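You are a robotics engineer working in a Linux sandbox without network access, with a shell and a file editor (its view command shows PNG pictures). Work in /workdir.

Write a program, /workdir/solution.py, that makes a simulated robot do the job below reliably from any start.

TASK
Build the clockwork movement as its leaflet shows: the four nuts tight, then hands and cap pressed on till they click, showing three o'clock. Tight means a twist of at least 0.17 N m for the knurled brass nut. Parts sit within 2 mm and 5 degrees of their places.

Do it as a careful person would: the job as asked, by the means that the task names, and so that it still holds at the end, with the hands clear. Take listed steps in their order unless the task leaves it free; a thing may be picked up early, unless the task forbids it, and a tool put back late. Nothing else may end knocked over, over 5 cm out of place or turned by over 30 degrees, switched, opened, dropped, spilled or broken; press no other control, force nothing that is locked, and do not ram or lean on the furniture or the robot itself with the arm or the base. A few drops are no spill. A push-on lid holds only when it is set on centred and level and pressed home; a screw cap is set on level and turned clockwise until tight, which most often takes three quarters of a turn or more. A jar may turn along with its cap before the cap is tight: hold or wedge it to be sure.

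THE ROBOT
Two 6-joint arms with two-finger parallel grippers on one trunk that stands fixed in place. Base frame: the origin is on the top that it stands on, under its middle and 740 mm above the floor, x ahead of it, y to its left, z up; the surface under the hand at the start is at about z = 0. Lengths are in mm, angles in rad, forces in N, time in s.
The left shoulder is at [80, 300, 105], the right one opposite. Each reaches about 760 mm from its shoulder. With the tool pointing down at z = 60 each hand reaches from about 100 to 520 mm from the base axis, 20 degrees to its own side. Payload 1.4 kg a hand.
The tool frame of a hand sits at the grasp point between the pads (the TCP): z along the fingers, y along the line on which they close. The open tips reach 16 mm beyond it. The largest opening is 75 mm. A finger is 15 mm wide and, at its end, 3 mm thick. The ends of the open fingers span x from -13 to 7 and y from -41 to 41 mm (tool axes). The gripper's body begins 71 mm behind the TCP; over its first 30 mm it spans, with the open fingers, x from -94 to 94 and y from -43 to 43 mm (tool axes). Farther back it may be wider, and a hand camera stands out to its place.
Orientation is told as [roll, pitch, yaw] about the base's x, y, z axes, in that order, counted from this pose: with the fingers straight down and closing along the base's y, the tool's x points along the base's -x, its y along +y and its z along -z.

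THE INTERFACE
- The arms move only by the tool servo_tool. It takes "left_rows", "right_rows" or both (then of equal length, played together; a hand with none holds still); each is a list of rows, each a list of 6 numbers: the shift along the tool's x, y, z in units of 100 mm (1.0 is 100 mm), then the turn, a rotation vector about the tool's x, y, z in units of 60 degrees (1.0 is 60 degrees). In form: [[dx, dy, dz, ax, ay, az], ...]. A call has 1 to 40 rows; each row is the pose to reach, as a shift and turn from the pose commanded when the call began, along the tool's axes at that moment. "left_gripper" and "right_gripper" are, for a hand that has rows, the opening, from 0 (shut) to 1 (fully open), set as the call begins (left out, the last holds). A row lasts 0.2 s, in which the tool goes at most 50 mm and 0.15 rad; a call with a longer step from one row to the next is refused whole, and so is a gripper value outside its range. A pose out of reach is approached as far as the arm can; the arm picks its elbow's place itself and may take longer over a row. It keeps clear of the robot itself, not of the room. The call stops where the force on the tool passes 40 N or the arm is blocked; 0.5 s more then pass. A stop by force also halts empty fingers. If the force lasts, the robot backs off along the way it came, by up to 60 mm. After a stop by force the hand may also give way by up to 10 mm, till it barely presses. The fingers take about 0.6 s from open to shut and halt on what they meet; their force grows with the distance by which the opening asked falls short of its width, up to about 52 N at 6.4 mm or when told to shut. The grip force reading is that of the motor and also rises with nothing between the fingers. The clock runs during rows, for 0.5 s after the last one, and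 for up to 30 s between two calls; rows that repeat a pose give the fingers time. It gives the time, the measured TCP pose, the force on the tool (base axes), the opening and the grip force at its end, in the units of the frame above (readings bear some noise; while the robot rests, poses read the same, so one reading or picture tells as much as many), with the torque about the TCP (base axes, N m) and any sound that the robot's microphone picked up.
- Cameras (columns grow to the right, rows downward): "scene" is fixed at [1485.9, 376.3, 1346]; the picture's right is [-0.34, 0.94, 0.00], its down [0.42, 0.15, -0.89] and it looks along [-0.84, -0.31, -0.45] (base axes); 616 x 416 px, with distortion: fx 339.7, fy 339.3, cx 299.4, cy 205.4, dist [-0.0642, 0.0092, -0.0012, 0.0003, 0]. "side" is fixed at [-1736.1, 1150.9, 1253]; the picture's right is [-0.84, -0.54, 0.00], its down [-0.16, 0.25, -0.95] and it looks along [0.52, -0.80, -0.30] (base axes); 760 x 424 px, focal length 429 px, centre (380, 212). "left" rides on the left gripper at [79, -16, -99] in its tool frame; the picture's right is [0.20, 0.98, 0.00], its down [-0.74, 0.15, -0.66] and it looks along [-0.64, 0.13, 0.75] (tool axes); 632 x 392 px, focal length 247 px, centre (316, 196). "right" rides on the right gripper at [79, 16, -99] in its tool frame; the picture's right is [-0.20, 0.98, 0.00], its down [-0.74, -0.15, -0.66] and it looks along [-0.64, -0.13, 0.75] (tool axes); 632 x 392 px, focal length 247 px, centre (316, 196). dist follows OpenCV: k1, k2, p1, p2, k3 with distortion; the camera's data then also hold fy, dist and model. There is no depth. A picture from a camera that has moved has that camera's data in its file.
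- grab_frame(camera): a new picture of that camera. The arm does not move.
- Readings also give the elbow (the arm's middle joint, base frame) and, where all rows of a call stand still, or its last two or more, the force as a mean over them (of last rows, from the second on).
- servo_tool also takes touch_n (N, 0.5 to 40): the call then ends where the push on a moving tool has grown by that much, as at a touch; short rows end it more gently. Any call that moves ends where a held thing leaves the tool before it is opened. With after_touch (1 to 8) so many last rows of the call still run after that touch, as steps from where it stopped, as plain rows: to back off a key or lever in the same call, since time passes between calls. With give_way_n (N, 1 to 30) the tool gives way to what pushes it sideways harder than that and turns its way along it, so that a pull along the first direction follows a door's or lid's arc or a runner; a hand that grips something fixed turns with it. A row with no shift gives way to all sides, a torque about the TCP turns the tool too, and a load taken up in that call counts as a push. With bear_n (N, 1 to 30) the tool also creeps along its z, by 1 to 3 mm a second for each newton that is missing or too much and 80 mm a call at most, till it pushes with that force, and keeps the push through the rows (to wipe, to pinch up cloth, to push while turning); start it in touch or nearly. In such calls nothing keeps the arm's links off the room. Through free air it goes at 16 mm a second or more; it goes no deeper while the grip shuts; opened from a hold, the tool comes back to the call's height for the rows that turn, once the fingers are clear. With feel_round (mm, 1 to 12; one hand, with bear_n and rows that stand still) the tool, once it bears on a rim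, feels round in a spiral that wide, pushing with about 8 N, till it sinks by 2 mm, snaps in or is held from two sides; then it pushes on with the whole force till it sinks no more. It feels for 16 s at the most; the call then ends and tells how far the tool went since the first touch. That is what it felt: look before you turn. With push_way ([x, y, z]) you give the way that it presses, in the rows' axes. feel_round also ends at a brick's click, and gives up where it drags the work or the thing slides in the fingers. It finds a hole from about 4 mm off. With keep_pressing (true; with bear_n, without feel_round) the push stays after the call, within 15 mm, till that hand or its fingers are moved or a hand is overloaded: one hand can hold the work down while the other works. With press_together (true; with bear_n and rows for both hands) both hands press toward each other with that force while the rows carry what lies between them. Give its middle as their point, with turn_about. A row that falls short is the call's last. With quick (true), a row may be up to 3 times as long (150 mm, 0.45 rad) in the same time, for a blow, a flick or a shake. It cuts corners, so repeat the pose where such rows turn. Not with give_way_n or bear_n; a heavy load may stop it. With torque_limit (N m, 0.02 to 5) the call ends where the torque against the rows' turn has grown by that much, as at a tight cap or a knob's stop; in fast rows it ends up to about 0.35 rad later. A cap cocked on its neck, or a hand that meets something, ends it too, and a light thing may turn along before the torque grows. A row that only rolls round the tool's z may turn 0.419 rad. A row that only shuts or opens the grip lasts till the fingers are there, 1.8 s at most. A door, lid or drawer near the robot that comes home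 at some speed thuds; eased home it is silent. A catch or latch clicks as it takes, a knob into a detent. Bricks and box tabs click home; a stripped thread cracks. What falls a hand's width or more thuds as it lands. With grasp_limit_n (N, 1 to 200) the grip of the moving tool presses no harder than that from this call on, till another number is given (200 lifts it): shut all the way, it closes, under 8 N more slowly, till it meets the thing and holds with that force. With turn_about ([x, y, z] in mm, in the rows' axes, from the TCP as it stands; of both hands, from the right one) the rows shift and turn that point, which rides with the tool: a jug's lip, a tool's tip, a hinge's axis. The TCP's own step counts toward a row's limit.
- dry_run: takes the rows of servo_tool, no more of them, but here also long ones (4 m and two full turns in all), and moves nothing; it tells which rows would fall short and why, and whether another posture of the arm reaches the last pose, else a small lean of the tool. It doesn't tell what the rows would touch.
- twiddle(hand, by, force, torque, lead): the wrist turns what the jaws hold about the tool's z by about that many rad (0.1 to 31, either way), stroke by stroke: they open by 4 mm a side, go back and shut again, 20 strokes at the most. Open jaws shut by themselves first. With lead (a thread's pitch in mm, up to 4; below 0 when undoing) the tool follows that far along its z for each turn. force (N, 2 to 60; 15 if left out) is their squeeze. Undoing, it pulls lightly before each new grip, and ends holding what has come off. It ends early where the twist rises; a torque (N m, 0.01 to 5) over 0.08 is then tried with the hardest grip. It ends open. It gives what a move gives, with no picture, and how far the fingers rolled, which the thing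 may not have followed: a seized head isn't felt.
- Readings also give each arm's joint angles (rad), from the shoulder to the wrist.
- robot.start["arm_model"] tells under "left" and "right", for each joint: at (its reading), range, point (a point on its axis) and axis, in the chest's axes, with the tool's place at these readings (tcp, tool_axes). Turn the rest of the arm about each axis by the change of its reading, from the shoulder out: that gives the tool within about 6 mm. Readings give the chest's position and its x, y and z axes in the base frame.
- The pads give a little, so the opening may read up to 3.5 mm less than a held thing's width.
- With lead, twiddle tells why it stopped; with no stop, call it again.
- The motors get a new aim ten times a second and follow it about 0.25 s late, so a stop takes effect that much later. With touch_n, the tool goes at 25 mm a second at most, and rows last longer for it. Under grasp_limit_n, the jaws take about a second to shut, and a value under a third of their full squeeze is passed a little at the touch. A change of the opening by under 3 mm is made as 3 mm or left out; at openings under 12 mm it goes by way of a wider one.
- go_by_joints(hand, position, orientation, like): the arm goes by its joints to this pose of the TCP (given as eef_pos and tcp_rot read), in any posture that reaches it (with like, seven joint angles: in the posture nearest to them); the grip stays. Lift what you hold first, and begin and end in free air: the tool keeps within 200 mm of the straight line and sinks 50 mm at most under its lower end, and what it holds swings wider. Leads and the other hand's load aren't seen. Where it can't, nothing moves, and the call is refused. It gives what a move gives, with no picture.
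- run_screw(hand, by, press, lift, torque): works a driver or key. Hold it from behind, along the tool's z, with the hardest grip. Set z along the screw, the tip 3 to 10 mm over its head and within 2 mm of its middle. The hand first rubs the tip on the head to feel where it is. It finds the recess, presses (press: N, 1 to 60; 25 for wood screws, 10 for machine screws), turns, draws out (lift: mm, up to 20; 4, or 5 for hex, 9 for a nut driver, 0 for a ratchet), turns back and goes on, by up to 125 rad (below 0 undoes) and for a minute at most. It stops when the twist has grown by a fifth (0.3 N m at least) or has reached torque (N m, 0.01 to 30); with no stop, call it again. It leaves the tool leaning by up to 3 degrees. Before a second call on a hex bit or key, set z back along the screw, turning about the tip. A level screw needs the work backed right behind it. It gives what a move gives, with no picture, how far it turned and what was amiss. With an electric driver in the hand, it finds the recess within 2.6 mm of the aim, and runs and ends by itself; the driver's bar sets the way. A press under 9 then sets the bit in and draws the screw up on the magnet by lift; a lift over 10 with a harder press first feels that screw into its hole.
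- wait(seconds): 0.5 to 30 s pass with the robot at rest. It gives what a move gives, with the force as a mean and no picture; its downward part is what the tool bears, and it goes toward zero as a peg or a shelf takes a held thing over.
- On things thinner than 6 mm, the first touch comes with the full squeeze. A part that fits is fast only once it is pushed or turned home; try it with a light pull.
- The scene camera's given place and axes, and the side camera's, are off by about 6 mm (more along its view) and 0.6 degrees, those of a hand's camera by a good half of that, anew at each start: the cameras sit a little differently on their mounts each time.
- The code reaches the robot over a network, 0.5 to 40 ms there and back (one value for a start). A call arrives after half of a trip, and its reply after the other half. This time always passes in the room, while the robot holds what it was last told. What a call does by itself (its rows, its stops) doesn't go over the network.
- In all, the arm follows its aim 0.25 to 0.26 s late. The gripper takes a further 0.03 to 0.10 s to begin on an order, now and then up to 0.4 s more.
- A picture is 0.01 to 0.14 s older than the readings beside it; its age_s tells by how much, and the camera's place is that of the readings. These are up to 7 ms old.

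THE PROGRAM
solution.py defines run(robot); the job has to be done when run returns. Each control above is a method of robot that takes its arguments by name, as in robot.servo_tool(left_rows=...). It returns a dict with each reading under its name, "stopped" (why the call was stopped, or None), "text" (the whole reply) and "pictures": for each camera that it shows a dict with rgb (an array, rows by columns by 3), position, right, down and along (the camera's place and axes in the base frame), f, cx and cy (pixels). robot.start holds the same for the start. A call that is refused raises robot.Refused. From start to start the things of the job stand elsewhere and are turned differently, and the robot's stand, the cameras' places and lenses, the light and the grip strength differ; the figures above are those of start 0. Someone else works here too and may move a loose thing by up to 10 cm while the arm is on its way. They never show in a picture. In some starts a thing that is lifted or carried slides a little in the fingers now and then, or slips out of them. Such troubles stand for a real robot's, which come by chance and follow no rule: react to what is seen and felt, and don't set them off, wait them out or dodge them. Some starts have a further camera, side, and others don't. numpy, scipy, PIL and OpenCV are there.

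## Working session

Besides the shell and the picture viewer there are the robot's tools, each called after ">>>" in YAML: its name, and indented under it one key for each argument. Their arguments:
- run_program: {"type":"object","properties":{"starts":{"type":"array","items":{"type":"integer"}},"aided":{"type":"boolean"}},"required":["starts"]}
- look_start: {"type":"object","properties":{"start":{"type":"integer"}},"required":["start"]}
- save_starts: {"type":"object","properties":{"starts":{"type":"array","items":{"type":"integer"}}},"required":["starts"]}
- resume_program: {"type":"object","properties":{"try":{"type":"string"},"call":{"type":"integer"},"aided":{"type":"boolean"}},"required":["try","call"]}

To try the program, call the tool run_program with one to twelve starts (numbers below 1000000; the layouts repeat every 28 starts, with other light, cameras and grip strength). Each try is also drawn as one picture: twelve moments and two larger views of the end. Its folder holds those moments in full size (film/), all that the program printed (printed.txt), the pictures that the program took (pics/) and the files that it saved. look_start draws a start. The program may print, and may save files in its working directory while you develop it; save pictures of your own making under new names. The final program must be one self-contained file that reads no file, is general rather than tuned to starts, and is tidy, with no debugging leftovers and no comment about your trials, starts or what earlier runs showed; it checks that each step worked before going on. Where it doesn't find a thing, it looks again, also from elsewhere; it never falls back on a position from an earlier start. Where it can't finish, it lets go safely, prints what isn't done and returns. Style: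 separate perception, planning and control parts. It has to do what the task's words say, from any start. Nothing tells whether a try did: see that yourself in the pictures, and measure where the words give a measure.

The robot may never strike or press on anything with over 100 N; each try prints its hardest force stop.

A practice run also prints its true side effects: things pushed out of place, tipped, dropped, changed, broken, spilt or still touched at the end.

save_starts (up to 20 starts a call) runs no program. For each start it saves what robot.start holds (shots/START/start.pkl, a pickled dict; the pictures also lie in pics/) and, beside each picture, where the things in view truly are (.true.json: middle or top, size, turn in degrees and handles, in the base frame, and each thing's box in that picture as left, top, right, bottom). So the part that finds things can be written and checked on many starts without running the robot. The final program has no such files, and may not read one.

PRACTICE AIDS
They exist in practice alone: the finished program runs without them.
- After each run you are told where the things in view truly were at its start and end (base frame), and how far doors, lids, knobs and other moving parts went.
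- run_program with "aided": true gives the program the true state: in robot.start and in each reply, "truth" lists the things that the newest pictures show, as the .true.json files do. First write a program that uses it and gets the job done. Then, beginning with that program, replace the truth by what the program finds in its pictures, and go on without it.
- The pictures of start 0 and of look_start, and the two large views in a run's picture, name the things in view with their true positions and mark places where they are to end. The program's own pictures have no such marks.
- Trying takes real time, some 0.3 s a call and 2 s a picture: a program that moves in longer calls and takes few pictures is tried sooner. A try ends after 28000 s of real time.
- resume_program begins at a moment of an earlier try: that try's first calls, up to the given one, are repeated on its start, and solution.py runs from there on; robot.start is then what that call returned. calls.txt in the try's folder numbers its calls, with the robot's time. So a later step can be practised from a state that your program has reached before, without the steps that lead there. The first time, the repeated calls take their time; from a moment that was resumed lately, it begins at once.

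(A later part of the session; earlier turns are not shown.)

```bash
cd /workdir/dev; cat src/20_fit* src/30_arm* src/35_world*
```

```text
# =============================================================================
# Perception: fitting a shape to a picture
# =============================================================================

ORIENTATIONS = 8


class Picture:
    """A hand camera's picture with its colour edges, sorted by their direction."""

    def __init__(self, data):
        self.focal, self.centre = data["f"], np.array([data["cx"], data["cy"]]) - 0.5
        self.rgb = np.ascontiguousarray(data["rgb"][..., :3])
        if "dist" in data:
            def lens(focal_y):
                return np.array([[self.focal, 0, self.centre[0]],
                                 [0, focal_y, self.centre[1]], [0, 0, 1]])
            self.rgb = cv2.undistort(self.rgb, lens(data["fy"]), np.array(data["dist"]),
                                     None, lens(self.focal))
        self.height, self.width = self.rgb.shape[:2]
        self.lab = cv2.cvtColor(self.rgb.astype(np.float32) / 255, cv2.COLOR_RGB2LAB)
        smooth = cv2.GaussianBlur(self.lab * np.float32([1, 1.2, 1.2]), (0, 0), 0.6)
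        self.slope_x = cv2.Scharr(smooth, cv2.CV_32F, 1, 0) / 32
        self.slope_y = cv2.Scharr(smooth, cv2.CV_32F, 0, 1) / 32
        self.blind = np.zeros((self.height, self.width), np.uint8)
        self.evidence_maps = {}

    def project(self, points):
        depth = np.maximum(points[..., 2:], 1.0)
        return points[..., :2] / depth * self.focal + self.centre

    def sees(self, pixels, margin=4):
        column, row = np.moveaxis(np.rint(pixels).astype(int), -1, 0)
        inside = ((column >= margin) & (column < self.width - margin)
                  & (row >= margin) & (row < self.height - margin))
        return inside & (self.blind[row * inside, column * inside] == 0)

    def read(self, image, pixels):
        grid = np.asarray(pixels, np.float32)
        values = cv2.remap(image, grid.reshape(len(grid), -1, 2), None, cv2.INTER_CUBIC,
                           borderMode=cv2.BORDER_REPLICATE)
        return values.reshape(grid.shape[:-1] + image.shape[2:])

    @staticmethod
    def edge_strength(slope_x, slope_y, nx, ny):
        """Colour change across an edge, less part of the change along it."""
        across = np.linalg.norm(slope_x * nx + slope_y * ny, axis=-1)
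        along = np.linalg.norm(slope_y * nx - slope_x * ny, axis=-1)
        return np.maximum(across - 0.8 * along, 0)

    def evidence(self, pixels, normals, blur):
        """How well edges with these normals are borne out within about `blur` pixels."""
        if blur not in self.evidence_maps:
            maps = []
            for angle in np.arange(ORIENTATIONS) * np.pi / ORIENTATIONS:
                strength = self.edge_strength(self.slope_x, self.slope_y,
                                              np.float32(np.cos(angle)), np.float32(np.sin(angle)))
                level = strength ** 2 / (strength ** 2 + 9)
                size = 2 * (blur // 2) + 1
                level = cv2.dilate(level, np.ones((size, size)))
                maps.append(cv2.GaussianBlur(level, (0, 0), 0.6 * blur))
            maps = np.array(maps)
            maps -= 0.5 * maps.mean(0)
            self.evidence_maps[blur] = maps
        angle = np.arctan2(normals[..., 1], normals[..., 0])
        layer = np.rint(angle * ORIENTATIONS / np.pi).astype(int) % ORIENTATIONS
        column, row = np.moveaxis(np.rint(pixels).astype(int), -1, 0)
        return self.evidence_maps[blur][layer, row.clip(0, self.height - 1),
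                                        column.clip(0, self.width - 1)]

    def edges_near(self, pixels, normals, reach):
        """Offsets along the normals, and strengths, of the edges near some pixels."""
        offsets = np.arange(-reach, reach + 0.1, 0.5)
        grid = pixels[:, None] + offsets[:, None] * normals[:, None]
        sideways = (normals[:, ::-1] * [-1, 1])[:, None]
        slopes = [sum(self.read(image, grid + k * sideways) for k in (-1, 0, 1)) / 3
                  for image in (self.slope_x, self.slope_y)]
        strength = self.edge_strength(*slopes, normals[:, :1, None], normals[:, 1:, None])
        before, here, after = strength[:, :-2], strength[:, 1:-1], strength[:, 2:]
        peak = (here > before) & (here >= after)
        fine = 0.25 * (after - before) / np.maximum(2 * here - before - after, 1e-6)
        return offsets[1:-1] + fine * peak, peak * here ** 2 / (here ** 2 + 4)


@dataclass
class Outline:
    """The visible edge points of a shape at one pose, as a picture shows them."""
    pixels: np.ndarray
    normals: np.ndarray
    motion: np.ndarray   # change of each pixel with the shape's twist


@dataclass
class Fit:
    """A shape's fitted pose, and its twist from the expected one as the filter takes it."""
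    frame: np.ndarray
    information: np.ndarray
    pull: np.ndarray     # information times twist
    support: float       # share of the visible edge points that the picture bears out
    count: int

    def blur(self, noise):
        damping = np.linalg.inv(np.eye(6) + self.information @ noise)
        self.information, self.pull = damping @ self.information, damping @ self.pull

    def surprise(self, doubt):
        """The squared distance from the expectation, in standard deviations."""
        information = self.information + np.linalg.inv(spread(30, 0.3))
        twist = np.linalg.solve(information, self.pull)
        return twist @ np.linalg.solve(np.eye(6) + information @ doubt, self.pull)


def visible_points(picture, camera, shape, frame, others):
    eye = carry(inverse(frame), camera[:3, 3])
    local, tangents = shape.contours(eye)
    points, tangents = carry(frame, local), tangents @ frame[:3, :3].T
    seen = carry(inverse(camera), points)
    keep = (seen[:, 2] > 25) & picture.sees(picture.project(seen))
    keep[keep] = ~shape.hides(local[keep], eye, -0.6)
    for other, other_frame in others:
        back = inverse(other_frame)
        keep[keep] = ~other.hides(carry(back, points[keep]), carry(back, camera[:3, 3]), -0.1)
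    return points[keep], tangents[keep]


def trace(picture, camera, shape, frame, others=()):
    points, tangents = visible_points(picture, camera, shape, frame, others)
    seen = carry(inverse(camera), points)
    lens = np.zeros((len(seen), 2, 3))
    lens[:, 0, 0] = lens[:, 1, 1] = 1
    lens[:, :, 2] = -seen[:, :2] / seen[:, 2:]
    lens = (lens * picture.focal / seen[:, 2:, None]) @ camera[:3, :3].T
    along = unit(np.einsum("nij,nj->ni", lens, tangents))
    swing = np.cross((points - frame[:3, 3])[:, None], lens)
    return Outline(picture.project(seen), along[:, ::-1] * [1, -1],
                   np.concatenate([lens, swing], axis=2))


def rough_twist(picture, outline, covariance, reach):
    """The twist under the prior that best lays an outline on edges, by random search."""
    rng = np.random.default_rng(0)
    some = rng.permutation(len(outline.pixels))[:260]
    pixels, normals, motion = outline.pixels[some], outline.normals[some], outline.motion[some]
    gram = np.einsum("nij,nik->jk", motion, motion) / len(some)
    prior = np.linalg.inv(covariance)
    scatter = np.linalg.inv(prior + gram / reach ** 2)
    best = np.zeros((1, 6))
    while True:
        size = np.sqrt(np.trace(gram @ scatter))
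        blur = 1 if size < 3.5 else 2 if size < 7 else 4
        draws = rng.standard_normal((900, 6)) @ np.linalg.cholesky(scatter).T
        twists = np.r_[best, best[np.arange(900) % len(best)] + draws]
        moved = pixels + np.einsum("nij,kj->kni", motion, twists)
        score = 60 * picture.evidence(moved, normals, blur).mean(1)
        score -= 0.5 * np.einsum("ki,ij,kj->k", twists, prior, twists)
        best = twists[np.argsort(-score)[:12]]
        if size < 1.5:
            return best[0]
        scatter = np.linalg.inv(2 * np.linalg.inv(scatter) + 2 * gram / size ** 2)


def fit_shape(picture, camera, shape, frame, covariance, others=(), reach=10.0):
    """Refines a shape's pose, known to this covariance, on a picture's edges."""
    outline = trace(picture, camera, shape, frame, others)
    if len(outline.pixels) < 10:
        return Fit(frame, np.zeros((6, 6)), np.zeros(6), 0.0, 0)
    prior = np.linalg.inv(covariance)
    fitted = nudged(frame, rough_twist(picture, outline, covariance, reach))
    for blur in (1.5, 1.0, 0.7, 0.6):
        outline = trace(picture, camera, shape, fitted, others)
        count = len(outline.pixels)
        if count < 10:
            return Fit(frame, np.zeros((6, 6)), np.zeros(6), 0.0, 0)
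        offsets, strengths = picture.edges_near(outline.pixels, outline.normals, 2 + 1.5 * blur)
        slope = np.einsum("ni,nij->nj", outline.normals, outline.motion)
        trust = 1 / (0.4 ** 2 * (1 + count / 40))
        drift, step = twist_between(frame, fitted), np.zeros(6)
        for _ in range(6):
            match = strengths * np.exp(-0.5 * ((offsets - (slope @ step)[:, None]) / blur) ** 2)
            total = match.sum(1)
            weight = trust * total / (total + 0.25)
            target = (match * offsets).sum(1) / (total + 1e-9)
            information = slope.T @ (weight[:, None] * slope)
            pull = slope.T @ (weight * target) + information @ drift
            step = np.linalg.solve(information + prior, pull) - drift
        fitted = nudged(fitted, step)
    return Fit(fitted, information, pull, float(match.max(1).mean()), count)


def dial_face(picture, camera, frame, angles):
    """The colours of the band of numerals at these angles, and whether they are in view."""
    radii = np.linspace(46.5, 54.5, 9)
    level = radii[:, None] * polar(1, angles)[..., None, :]
    points = np.concatenate([level, np.full(level.shape[:-1] + (1,), 11.0)], -1)
    pixels = picture.project(carry(inverse(camera) @ frame, points))
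    return picture.read(picture.lab, pixels).mean(-2), picture.sees(pixels).all(-1)


def angle_of_twelve(picture, camera, frame):
    """Where the dial's red numeral lies from its assumed place, or None."""
    angles = np.radians(np.arange(-180, 180, 2))
    colours, seen = dial_face(picture, camera, frame, angles)
    if seen.sum() < 40:
        return None
    redness = (colours[:, 1] - np.median(colours[seen, 1])) * seen
    redness = sum(np.roll(redness, k) for k in range(-2, 3)) / 5
    return angles[redness.argmax()] if redness.max() > 6 else None


def turn_of_numerals(picture, camera, frame):
    """The dial's small turn from its assumed yaw, and from how many numerals."""
    window, offset, count = np.radians(np.arange(-10, 10.1, 0.5)), 0.0, 0
    for _ in range(3):
        angles = offset + np.arange(12)[:, None] * np.pi / 6 + window
        colours, seen = dial_face(picture, camera, frame, angles)
        light = colours[seen.all(1), :, 0]
        paper = np.linspace(light[:, :5].max(1), light[:, -5:].max(1), len(window), axis=1)
        ink = np.maximum(paper - light - 1.5, 0)
        ink = ink[ink.max(1, initial=0) > 3]
        count = len(ink)
        if count < 3:
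            return 0.0, 0
        offset += np.median(ink @ window / ink.sum(1))
    return offset, count


# =============================================================================
# The arms' linkage
# =============================================================================

class Linkage:
    """An arm as the robot's own model gives it. Works on many postures at once."""

    TURNING = [0, 1, 3, 4, 5, 6]
    MASSES = np.array([1.3, 0.9, 0.46, 0.35, 0.7])

    def __init__(self, start, side):
        model, chest = start["arm_model"][side], np.array(start["chest position"])
        self.at = np.array(model["at"])[self.TURNING]
        self.low, self.high = np.array(model["range"])[self.TURNING].T
        self.points = np.array(model["point"])[self.TURNING] + chest
        self.axes = unit(np.array(model["axis"])[self.TURNING])
        axes = Rotation.from_matrix(np.transpose(model["tool_axes"])).as_matrix()
        self.tool = pose(np.array(model["tcp"]) + chest, axes)
        self.base = self.points[0, :2]

    def chain(self, joints):
        """The tool's pose, and a point on and the direction of each joint's axis."""
        angles = (np.asarray(joints) - self.at)[..., None, None]
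        frame = np.broadcast_to(np.eye(4), angles.shape[:-3] + (4, 4))
        points, axes = [], []
        for k, (point, axis) in enumerate(zip(self.points, self.axes)):
            points.append(frame[..., :3, :3] @ point + frame[..., :3, 3])
            axes.append(frame[..., :3, :3] @ axis)
            cross, angle = skew(axis), angles[..., k, :, :]
            change = np.sin(angle) * cross + (1 - np.cos(angle)) * (cross @ cross)
            step = np.zeros(frame.shape)
            step[..., :3, :3], step[..., :3, 3] = change, -change @ point
            frame = frame + frame @ step
        return frame @ self.tool, np.stack(points, -2), np.stack(axes, -2)

    def tool_at(self, joints):
        return self.chain(joints)[0]

    def motion(self, joints):
        """The tool's pose and its twist per unit of each joint (in columns)."""
        tool, points, axes = self.chain(joints)
        swing = np.cross(axes, tool[..., None, :3, 3] - points)
        return tool, np.swapaxes(np.concatenate([swing, axes], -1), -1, -2)

    def solve(self, targets, seed=None, bias=0.0):
        """Joints for these tool poses and how far, biased or not, they are inside their ranges."""
        targets = np.asarray(targets)
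        joints = np.array(np.broadcast_to(self.guess(targets) if seed is None else seed,
                                          targets.shape[:-2] + (6,)))
        scale = np.array([300.0] * 3 + [1.0] * 3)
        for _ in range(25):
            tool, motion = self.motion(joints)
            twist = np.cross(tool[..., :3, :3], targets[..., :3, :3], axis=-2).sum(-1) / 2
            error = np.concatenate([targets[..., :3, 3] - tool[..., :3, 3], twist], -1) / scale
            if np.abs(error).max() < 1e-6:
                break
            motion = motion / scale[:, None]
            back = np.swapaxes(motion, -1, -2)
            step = np.linalg.solve(back @ motion + 1e-4 * np.eye(6), back @ error[..., None])[..., 0]
            joints += step * np.minimum(1, 0.4 / (np.abs(step).max(-1, keepdims=True) + 1e-12))
        margin = np.minimum(joints - self.low + np.minimum(bias, 0),
                            self.high - joints - np.maximum(bias, 0)).min(-1)
        return joints, np.where(np.abs(error).max(-1) < 1e-3, margin, -1.0)

    def guess(self, targets):
        offset = targets[..., :2, 3] - self.base
        bearing = np.arctan2(offset[..., 1], offset[..., 0])
        heading = np.arctan2(-targets[..., 0, 1], targets[..., 1, 1])
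        joints = np.zeros(targets.shape[:-2] + (6,)) + (0, 0.3, 1.5, 1.1, np.pi / 2, 0)
        joints[..., 0] = bearing * self.axes[0, 2]
        joints[..., 5] = wrap(heading - bearing) * np.sign(self.axes[5, 2])
        return joints

    def loads(self, joints):
        """Rough torques (N m) of the arm's own weight on its joints."""
        tool, points, axes = self.chain(joints)
        middles = np.r_[(points[1:4] + points[2:5]) / 2, [points[5], carry(tool, (8, 0, -90))]]
        weights = -9.81e-3 * self.MASSES[:, None] * Z
        return np.array([0] + [np.cross(middles[k - 1:] - points[k], weights[k - 1:]).sum(0) @ axes[k]
                               for k in range(1, 6)])
# =============================================================================
# Perception: one estimate of the arms' errors and the parts' poses (a Kalman filter)
# =============================================================================

def transport(origin, point):
    """Turns a twist about one point into the same twist about another."""
    matrix = np.eye(6)
    matrix[:3, 3:] = -skew(point - origin)
    return matrix


def axes_of(frame):
    return np.kron(np.eye(2), frame[:3, :3])


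class Belief:
    """The joint covariance of all that is estimated; each owner has a slice of it."""

    def __init__(self):
        self.covariance = np.zeros((0, 0))
        self.owners = []

    def enrol(self, owner, covariance):
        size = len(self.covariance)
        owner.slot = slice(size, size + len(covariance))
        self.covariance = np.pad(self.covariance, (0, len(covariance)))
        self.covariance[owner.slot, owner.slot] = covariance
        self.owners.append(owner)

    def blank(self):
        return np.zeros((6, len(self.covariance)))

    def doubt(self, slopes):
        return slopes @ self.covariance @ slopes.T

    def redefine(self, slot, slopes, noise):
        """The errors in a slot become this mix of the present errors, plus noise."""
        rows, own = slopes @ self.covariance, self.doubt(slopes) + noise
        self.covariance[slot], self.covariance[:, slot] = rows, rows.T
        self.covariance[slot, slot] = own

    def loosen(self, owner, noise):
        self.covariance[owner.slot, owner.slot] += noise

    def learn(self, slopes, information, pull):
        """Takes in a measured twist, given as its information and information * twist."""
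        reach = self.covariance @ slopes.T
        gain = reach @ np.linalg.inv(np.eye(6) + information @ slopes @ reach)
        change = gain @ pull
        self.covariance -= gain @ information @ reach.T
        self.covariance = (self.covariance + self.covariance.T) / 2
        for owner in self.owners:
            owner.correct(change[owner.slot])
        return change


class Tool:
    """Where a tool truly is. Each joint has an offset, sags under load and wanders."""

    OFFSET = np.full(6, 0.03)
    SAG = np.radians([0, 0.04, 0.06, 0.4, 0.75, 0.3])
    SAG_DOUBT = np.radians([0.001, 0.04, 0.04, 0.25, 0.4, 0.5])
    WANDER = np.array([1.6, 1.2, 1.4, 2.0, 2.0, 2.5]) * 1e-3
    parent = None

    def __init__(self, belief, linkage):
        self.belief, self.linkage = belief, linkage
        self.errors = np.r_[np.zeros(6), self.SAG, np.zeros(6)]
        self.joints = linkage.at.copy()
        self.loads = linkage.loads(self.joints)
        belief.enrol(self, np.diag(np.r_[self.OFFSET, self.SAG_DOUBT, self.WANDER] ** 2))

    def correct(self, change):
        self.errors += change

    def deviation(self, loads):
        return self.errors[:6] + self.errors[6:12] * loads + self.errors[12:]

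    def follow(self, joints):
        """Takes a new reading; the wander is forgotten with the way that was gone."""
        kept = np.exp(-0.02 - np.linalg.norm(joints - self.joints) / 0.6)
        self.joints, self.loads = joints, self.linkage.loads(joints)
        slot, slopes = slice(self.slot.stop - 6, self.slot.stop), self.belief.blank()
        slopes[:, slot] = kept * np.eye(6)
        self.errors[12:] *= kept
        self.belief.redefine(slot, slopes, np.diag((1 - kept ** 2) * self.WANDER ** 2))

    def true_joints(self):
        return self.joints + self.deviation(self.loads)

    def as_read(self, true_joints):
        return true_joints - self.deviation(self.linkage.loads(true_joints))

    @property
    def frame(self):
        return self.linkage.tool_at(self.true_joints())

    def slopes(self):
        motion, slopes = self.linkage.motion(self.true_joints())[1], self.belief.blank()
        slopes[:, self.slot] = np.c_[motion, motion * self.loads, motion]
        return slopes


class Body:
    """A part or a camera: on the table (no parent), on a tool or on another part."""

    def __init__(self, belief, kind, local, covariance, parent=None):
        self.belief, self.kind, self.local, self.parent = belief, kind, local, parent
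        self.sightings, self.lost = 0, False
        belief.enrol(self, covariance)

    def correct(self, change):
        self.local = nudged(self.local, change)

    @property
    def frame(self):
        return self.parent.frame @ self.local if self.parent else self.local

    def slopes(self):
        if self.parent is None:
            slopes = self.belief.blank()
            slopes[:, self.slot] = np.eye(6)
            return slopes
        base = self.parent.frame
        slopes = transport(base[:3, 3], (base @ self.local)[:3, 3]) @ self.parent.slopes()
        slopes[:, self.slot] += axes_of(base)
        return slopes

    def hand_over(self, parent, noise):
        """From now on it moves with another parent; the noise is in the room's axes."""
        frame, slopes, axes = self.frame, self.slopes(), np.eye(6)
        if parent:
            slopes, axes = relative_slopes(self, parent), axes_of(parent.frame).T
        self.parent, self.local = parent, inverse(parent.frame) @ frame if parent else frame
        self.belief.redefine(self.slot, axes @ slopes, axes @ noise @ axes.T)

    def reset(self, parent, local, covariance):
        self.parent, self.local = parent, local
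        self.belief.redefine(self.slot, self.belief.blank(), covariance)

    def state(self):
        return self.parent, self.local, self.belief.covariance.copy()

    def restore(self, state):
        self.parent, self.local, self.belief.covariance = state

    def loosen(self, noise):
        axes = axes_of(self.parent.frame).T if self.parent else np.eye(6)
        self.belief.loosen(self, axes @ noise @ axes.T)


def relative_slopes(body, other):
    """How the errors move a body as seen from another."""
    return body.slopes() - transport(other.frame[:3, 3], body.frame[:3, 3]) @ other.slopes()
```

```bash
cd /workdir/dev; cat src/40_scene* src/50_hand*
```

```text
# =============================================================================
# Perception: finding and following the parts
# =============================================================================

WORK_AREA = np.array([[60.0, -420.0], [560.0, 470.0]])
GRID = 1.5


class Shot:
    """A picture from a hand that has not moved since."""

    def __init__(self, hand, data):
        self.hand, self.picture, self.opening = hand, Picture(data), hand.opening
        self.mask_gripper()

    def paint(self, mask, points):
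        seen = carry(inverse(self.hand.camera.frame), points)
        pixels = self.picture.project(seen[seen[:, 2] > 8]).clip(-3000, 3000)
        if len(pixels) > 2:
            cv2.fillConvexPoly(mask, cv2.convexHull(np.rint(pixels).astype(np.int32)), 1)

    def mask_gripper(self):
        mask = np.zeros_like(self.picture.blind)
        for hull in gripper_hulls(self.opening):
            self.paint(mask, carry(self.hand.tool.frame, hull))
        self.picture.blind = cv2.dilate(mask, np.ones((5, 5)))


def colour_map(picture, colour):
    """How much each pixel looks like brass, blued steel or white enamel, from 0 to 1."""
    rgb = picture.rgb.astype(np.float32) + 4
    red, green, blue = np.moveaxis(rgb / rgb.sum(-1, keepdims=True), -1, 0)
    if colour == "brass":
        return np.clip((green - blue - 0.11) / 0.14, 0, 1)
    if colour == "blue":
        return np.clip((blue - red + 0.08) / 0.3, 0, 1)
    return np.clip(rgb.min(-1) / 90 - 0.9, 0, 1)


def stencils(kind):
    """For each yaw, the part's face and a band round it, as masks on the grid."""
    half = int((kind.radius + 8) / GRID)
    x, y = np.meshgrid(*[np.arange(-half, half + 1) * GRID] * 2)
    gap = kind.shape.distance(np.stack([x, y, np.full_like(x, kind.face - 0.45)], -1))
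    masks = np.float32(gap < 0), np.float32((gap > 2.5) & (gap < 8))
    period = 2 * np.pi / max(kind.symmetry, 1)
    count = int(np.ceil(period * min(kind.radius, 55) / 7)) if kind.symmetry and kind is not DIAL else 1
    for yaw in np.arange(count) * period / count:
        spin = cv2.getRotationMatrix2D((half, half), -np.degrees(yaw), 1)
        yield yaw, [cv2.warpAffine(mask, spin, mask.shape) / mask.sum() for mask in masks]


def candidates(picture, camera, kind, rest, taken):
    """Likely poses of a part that lies flat at this height, by its colour and outline."""
    area = WORK_AREA
    low = np.maximum(area[0], camera[:2, 3] - 330) - kind.radius
    high = np.minimum(area[1], camera[:2, 3] + 330) + kind.radius
    if np.any(high - low < 2 * kind.radius + 10):
        return []
    x, y = np.meshgrid(np.arange(low[0], high[0], GRID), np.arange(low[1], high[1], GRID))
    points = np.stack([x, y, np.full_like(x, rest + kind.face)], -1)
    seen = carry(inverse(camera), points)
    pixels = picture.project(seen).clip(-9, 9999)
    valid = np.float32(picture.sees(pixels) & (picture.read(taken, pixels) == 0) & (seen[..., 2] > 40))
    colour = picture.read(colour_map(picture, kind.colour), pixels) * valid
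    best, yaws = np.zeros(x.shape), np.zeros(x.shape)
    for yaw, masks in stencils(kind):
        (face, face_seen), (band, band_seen) = [
            [cv2.filter2D(image, -1, mask, borderType=cv2.BORDER_CONSTANT) for image in (colour, valid)]
            for mask in masks]
        score = face / (face_seen + 0.02) - band / (band_seen + 0.02)
        score *= (face_seen > 0.7) & (band_seen > 0.55)
        yaws[score > best] = yaw
        best = np.maximum(best, score)
    best[np.any((points[..., :2] < area[0]) | (points[..., :2] > area[1]), axis=-1)] = 0
    found = []
    while len(found) < 5 and best.max() > 0.25:
        peak = np.unravel_index(best.argmax(), best.shape)
        found.append((best[peak], flat(x[peak], y[peak], rest, yaws[peak])))
        best[np.hypot(x - x[peak], y - y[peak]) < kind.radius + 6] = 0
    return found


class Scene:
    """The parts of the kit and what the hand cameras tell about them."""

    ON_TABLE = spread((40, 40, 0.3), (0.003, 0.003, 0.3))
    NUDGED = spread((6, 6, 1), (0.005, 0.005, 0.12))
    SLID = spread((4, 0.8, 4), (0.03, 0.15, 0.1))    # in the tool's axes

    def __init__(self, belief):
        self.belief = belief
        self.parts = [Body(belief, kind, np.eye(4), np.zeros((6, 6))) for kind in KIT]
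        self.plate = self.parts[0]

    def of_kind(self, kind):
        return [part for part in self.parts if part.kind is kind]

    @property
    def known(self):
        return [part for part in self.parts
                if part.sightings and (part.parent is not self.plate or self.plate.sightings)]

    def forget(self, part):
        """A part is no longer where it was thought to be."""
        part.reset(None, part.frame, self.ON_TABLE)
        part.sightings, part.lost = 0, True

    def calibrate_mount(self, shot):
        """Learns how the camera sits on the gripper from its view of the open fingers."""
        tool, camera = shot.hand.tool, shot.hand.camera
        slopes, shot.picture.blind[:] = relative_slopes(tool, camera), 0
        fit = self.sight(shot, open_fingers_shape(shot.opening), 50, tool.frame,
                         self.belief.doubt(slopes) + spread(1, 0.002), [], 25)
        if fit.support > 0.5:
            self.belief.learn(slopes, fit.information, fit.pull)
        shot.mask_gripper()
        return fit.support > 0.5

    def sight(self, shot, shape, size, frame, search, others, reach):
        camera = shot.hand.camera.frame
        fit = fit_shape(shot.picture, camera, shape, frame, search, others, reach)
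        if shape is DIAL.shape and fit.support > 0.4:
            offset, count = turn_of_numerals(shot.picture, camera, fit.frame)
            about_axis = np.r_[0, 0, 0, fit.frame[:3, 2]]
            trust = count / 0.012 ** 2
            fit.information += trust * np.outer(about_axis, about_axis)
            fit.pull += trust * about_axis * (about_axis @ twist_between(frame, fit.frame) + offset)
        ray = frame[:3, 3] - camera[:3, 3]
        blur = 0.08 + 0.15 * np.linalg.norm(ray) / shot.picture.focal
        noise = spread(blur, blur / size)
        noise[:3, :3] += np.outer(ray, ray) * (blur / size) ** 2
        fit.blur(noise)
        return fit

    def sight_part(self, shot, part, search, reach, kind=None):
        eye, frame = shot.hand.camera.frame[:3, 3], part.frame
        ray, others = frame[:3, 3] - eye, []
        for other in self.known + [other for other in self.parts
                                   if other.parent is part and not part.sightings]:
            other_frame = other.frame
            offset = other_frame[:3, 3] - eye
            aside = np.linalg.norm(offset - np.clip(offset @ ray / (ray @ ray), 0, 1) * ray)
            if other is not part and aside < other.kind.bulk + part.kind.bulk:
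                others.append((other.kind.shape, other_frame))
        kind = kind or part.kind
        return self.sight(shot, kind.shape, kind.radius, frame, search, others, reach)

    def in_view(self, shot, part):
        """The share of a part that lies in the picture, near enough to be measured."""
        seen = carry(inverse(shot.hand.camera.frame) @ part.frame, part.kind.skin)
        near = (seen[:, 2] > 25) & (np.linalg.norm(seen, axis=1) < 300 + part.kind.radius)
        return np.mean(near & shot.picture.sees(shot.picture.project(seen)))

    def observe(self, shot, part, least=0.42, most_surprise=45):
        """Measures a part where it is expected. Tells whether it was there."""
        for _ in range(3):
            slopes = relative_slopes(part, shot.hand.camera)
            doubt = self.belief.doubt(slopes)
            fit = self.sight_part(shot, part, 1.5 * doubt + spread(0.7, 0.004), 14)
            part.last = fit, fit.surprise(doubt)  #D
            if fit.support < least or fit.count < 20 or fit.surprise(doubt) > most_surprise:
                return False
            if self.absorb(part, slopes, fit):
                break
        return True

    def observe_near(self, shot, part):
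        """Measures a part that may have been nudged or has slid in the fingers."""
        before = part.state()
        if isinstance(part.parent, Tool):
            self.belief.loosen(part, self.SLID)
        else:
            part.loosen(self.NUDGED)
        if self.observe(shot, part, 0.5, 25):
            return True
        part.restore(before)
        return False

    def feel(self, part, base, height):
        """Takes in that a held part has met the base's pins, and so is this much higher."""
        self.belief.loosen(part, self.SLID / 8)
        information = np.diag([0, 0, 1.0, 0, 0, 0])
        self.belief.learn(relative_slopes(part, base), information, information[2] * height)

    def absorb(self, part, slopes, fit):
        """Takes a fit in. After a long step the doubt stays, for a second look."""
        covariance = self.belief.covariance.copy()
        twist = slopes @ self.belief.learn(slopes, fit.information, fit.pull)
        part.sightings += 1
        if np.linalg.norm(twist[:3]) < 8 and np.linalg.norm(twist[3:5]) < 0.02:
            return True
        self.belief.covariance = covariance
        return False

    def search(self, shot, part):
        """Looks all over a picture for a part that lies flat. Tells whether it is there."""
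        kind, camera, picture = part.kind, shot.hand.camera, shot.picture
        before = part.state()
        taken = np.zeros(picture.blind.shape, np.uint8)
        for other in self.known:
            if part not in (other, other.parent) and other.kind.colour == kind.colour:
                shot.paint(taken, carry(other.frame, other.kind.skin))
        trials = []
        rests = {kind.rest, 0} if part.lost else {kind.rest}
        for score, frame in sum((candidates(picture, camera.frame, kind, rest, taken)
                                 for rest in rests), []):
            yaws = [0, np.pi] if kind is BACK_PLATE else [0]
            if kind is DIAL:
                yaws = {angle_of_twelve(picture, camera.frame, frame)} - {None}
            for yaw in yaws:
                part.reset(None, frame @ flat(0, 0, 0, yaw), self.ON_TABLE)
                ray = unit(frame[:3, 3] - camera.frame[:3, 3])
                hint = np.zeros((6, 6))
                hint[:3, :3], hint[5, 5] = (np.eye(3) - np.outer(ray, ray)) / 3 ** 2, 1 / 0.07 ** 2
                doubt = self.belief.doubt(relative_slopes(part, camera)) + spread(0.7, 0.004)
                search = np.linalg.inv(np.linalg.inv(doubt) + hint)
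                fit = self.sight_part(shot, part, search, 20)
                merit = fit.support + 0.3 * score
                if merit > 0.66 and fit.support > 0.45 and fit.count >= 20 and not (
                        kind in LOOKALIKES and fit.support
                        < self.sight_part(shot, part, search, 20, LOOKALIKES[kind]).support):
                    trials.append((merit, part.local, fit))
        self.trials = trials  #D
        if not trials:
            part.restore(before)
            return False
        _, frame, fit = max(trials, key=lambda trial: trial[0])
        part.reset(None, frame, self.ON_TABLE)
        if not self.absorb(part, relative_slopes(part, camera), fit):
            self.observe(shot, part)
        return True
# =============================================================================
# Control: one arm with its gripper and camera
# =============================================================================

class Mishap(Exception):
    """Something went wrong that another attempt may mend."""


class Impasse(Exception):
    """The job cannot go on."""


class Hand:
    """Moves a tool to true poses. Its aim is kept as joints, in the readings' terms."""

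    # Friction leaves the joints behind their aims by an amount that depends on the way
    # they came, so a precise pose is always entered from above with this run-up.
    RUN_UP = np.array([12, 0, 0, 0, 20, 20]) * 1e-3
    RUN_UP_HEIGHT = 7.0
    STIFFNESS = np.array([80.0, 80.0, 80.0, 40.0, 10.0, 10.0])   # of the joints, N m / rad

    def __init__(self, robot, side, belief):
        self.robot, self.side = robot, side
        self.linkage = Linkage(robot.start, side)
        self.tool = Tool(belief, self.linkage)
        self.read(robot.start)
        self.lead = np.zeros(6)
        self.aim = self.tool.joints.copy()
        self.held, self.sounds = None, []
        data = robot.start["pictures"][side]
        camera = pose(data["position"], Rotation.from_matrix(
            np.c_[data["right"], data["down"], data["along"]]).as_matrix())
        mount = inverse(self.linkage.tool_at(self.tool.joints)) @ camera
        self.camera = Body(belief, None, mount, spread(3.2, 0.004), self.tool)

    def reading(self, name):
        return np.array(self.reply[f"{self.side}_{name}"])

    def read(self, reply):
        """Takes the joints from both their own readings and the tool's."""
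        self.reply = reply
        rotation = Rotation.from_euler("xyz", self.reading("tcp_rot")).as_matrix() @ TOOL_DOWN
        joints = self.reading("joint angles")[Linkage.TURNING]
        tool, motion = self.linkage.motion(joints)
        excess = twist_between(tool, pose(self.reading("eef_pos"), rotation))
        gain = motion.T @ np.linalg.inv(motion @ motion.T + spread(0.15, 1e-3) / 0.5e-3 ** 2)
        self.tool.follow(joints + gain @ excess)
        self.opening = float(self.reading("width"))

    def heard(self, *words):
        """Whether such a sound has come since the sounds were last cleared."""
        return any(word in sound for word in words for sound in self.sounds)

    def shoot(self):
        return Shot(self, self.robot.grab_frame(camera=self.side)["pictures"][self.side])

    @property
    def posture(self):
        """The true joints that the arm is aimed at."""
        return self.aim - self.lead + self.tool.deviation(self.tool.loads)

    @property
    def goal(self):
        return self.linkage.tool_at(self.posture)

    def aim_for(self, posture):
        return self.tool.as_read(posture) + self.lead

    def solve(self, targets, seed=None):
        """True joints for tool poses, and how far they and the aims keep inside their ranges."""
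        return self.linkage.solve(targets, seed, self.aim - self.posture)

    def rows_for(self, aims):
        tools = self.linkage.tool_at([self.aim, *aims])
        return {f"{self.side}_rows": [np.r_[step[:3, 3] / 100, rotvec(step[:3, :3]) * 3 / np.pi].tolist()
                                      for step in inverse(tools[0]) @ tools[1:]]}

    def is_clear(self, postures):
        """Asks the robot whether the arm can go through these postures."""
        way = between([self.posture, *postures], 0.1)
        aims = [self.aim_for(posture) for posture in way[::-1 - len(way) // 40][::-1]]
        reply = self.robot.dry_run(**self.rows_for(aims))
        if "fall short" in reply["text"]: log("    dry", reply["text"][-170:])  #D
        return not any("fall short" in key for key in reply)

    def play(self, aims, opening=None, **options):
        """Sends rows of aims. Tells whether they ran to their end or met a limit asked for."""
        if opening is not None:
            options[f"{self.side}_gripper"] = float(np.clip(opening / FULL_OPENING, 0, 1))
        rows = [self.aim]
        for aim in aims:
            step = twist_between(*self.linkage.tool_at([rows[-1], aim]))
            count = 1 + int(max(np.linalg.norm(step[:3]) / 45, np.linalg.norm(step[3:]) / 0.145))
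            rows += [*np.linspace(rows[-1], aim, count + 1)[1:]]
        for first in range(1, len(rows), 40):
            path = np.array([self.aim, *rows[first:first + 40]])
            self.read(self.robot.servo_tool(**self.rows_for(path[1:]), **options))
            if self.reply.get("heard"):
                self.sounds.append(str(self.reply["heard"]))
            stop = self.reply["stopped"] or next((key for key in self.reply if "of reach" in key), "")
            self.aim = self.aim_after_stop(path, stop) if stop else path[-1]
            note_call(self)  #D
            if "asked" in stop:
                return False
            if stop:
                raise Mishap(stop)
        return True

    def aim_after_stop(self, path, stop):
        """After a touch the aim lies on its path, abreast of the tool; else at the tool."""
        if "row's line" not in stop:
            return self.tool.joints.copy()
        aims = np.concatenate([np.linspace(a, b, 30) for a, b in zip(path, path[1:])])
        offsets = self.linkage.tool_at(aims)[:, :3, 3] - self.reading("eef_pos")
        return aims[np.linalg.norm(offsets, axis=1).argmin()]

    def follow(self, postures, speed=30.0, **options):
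        """Goes through true postures, easing in and out; speed is in mm a row."""
        corners = np.array([self.posture, *postures])
        fine = np.concatenate([np.linspace(a, b, 12, endpoint=False)
                               for a, b in zip(corners, corners[1:])] + [corners[-1:]])
        tools = self.linkage.tool_at(fine)
        shifts = np.linalg.norm(np.diff(tools[:, :3, 3], axis=0), axis=1)
        turns = np.linalg.norm(np.diff(tools[:, :3, :3], axis=0), axis=(1, 2)) / np.sqrt(2)
        way = np.r_[0, np.cumsum(np.maximum(shifts / speed, turns / min(0.11, speed / 150)))]
        count = int(np.ceil(1.2 * way[-1])) + 1
        share = np.arange(1, count + 1) / count
        marks = (share - 0.2 * np.sin(2 * np.pi * share) / (2 * np.pi)) * way[-1]
        steps = np.transpose([np.interp(marks, way, joint) for joint in fine.T])
        return self.play([self.aim_for(step) for step in [*steps, steps[-1]]], **options)

    def line_to(self, target, speed=12.0, **options):
        """Moves the tool straight to a true pose."""
        start = self.goal
        twist = twist_between(start, target)
        count = 1 + int(max(np.linalg.norm(twist[:3]) / 15, np.linalg.norm(twist[3:]) / 0.1))
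        poses = [nudged(start, twist * k / count) for k in range(1, count + 1)]
        return self.follow(self.linkage.solve(poses, self.posture)[0], speed, **options)

    def rise(self, height, speed=12.0, **options):
        return self.line_to(shifted(self.goal, Z * height), speed, **options)

    def sweep(self, tools, pause=0, **options):
        """Goes through true poses, one a row, after a pause for the fingers."""
        aims = [self.aim_for(posture) for posture in self.linkage.solve(tools)[0]]
        return self.play([self.aim] * pause + aims, **options)

    def take_up_sag(self, share):
        self.lead += share * (self.aim - self.tool.joints - self.lead)

    def settle(self, target, probe=(0, 0, TIP), tolerance=0.6):
        """Brings a point of the tool precisely to its place in a target pose."""
        posture, above = self.linkage.solve([target, shifted(target, Z * self.RUN_UP_HEIGHT)],
                                            self.posture)[0]
        run_up = above - posture + self.RUN_UP
        misses = []  #D
        for gain in (0.9, 0.6, 0.5, 0.5, 0.5, 0.0):
            aim = self.aim_for(posture)
            way = np.linspace(self.aim, aim + run_up, 2 + int(np.abs(aim - self.aim).max() / 0.04))
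            self.play([*way[1:], *(aim + run_up * share for share in (1, 0.66, 0.33, 0, 0))])
            miss = carry(self.tool.frame, probe) - carry(target, probe)
            misses.append(miss.round(1))  #D
            if np.linalg.norm(miss[:2]) < tolerance and abs(miss[2]) < 2 * tolerance:
                break
            self.take_up_sag(gain)
        log("    settle", self.robot.n, *misses)  #D

    def press(self, probe, most, way):
        """Pushes down with a point of the tool, harder and harder, till something snaps in.

        The aim is set as far beyond the pose as each joint gives under such a push, so
        that the push is straight. It also ends at the most force (below 0: a pull) or
        after so much way.
        """
        tool, motion = self.linkage.motion(self.tool.true_joints())
        down = -(transport(tool[:3, 3], carry(tool, probe)) @ motion)[2]
        give = np.sign(most) * down / 1000 / self.STIFFNESS
        rest, count = self.tool.joints + self.lead, len(self.sounds)
        for force in np.arange(4, abs(most) + 1, 4):
            self.play([rest + give * (force - less) for less in (2.5, 1, 0, 0)])
            log("    push", self.robot.n, force, tw(twist_between(tool, self.tool.frame)), self.reading("contact_force"), self.opening)  #D
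            if len(self.sounds) > count or abs(tool[2, 3] - self.tool.frame[2, 3]) > way:
                break
        for share in (0.3, 0.0):
            eased = self.tool.joints + self.lead + give * force * share
            self.play(np.linspace(self.aim, eased, 4)[1:])

    def grip(self, opening, rows=3, **options):
        return self.play([self.aim] * rows, opening, **options)
```

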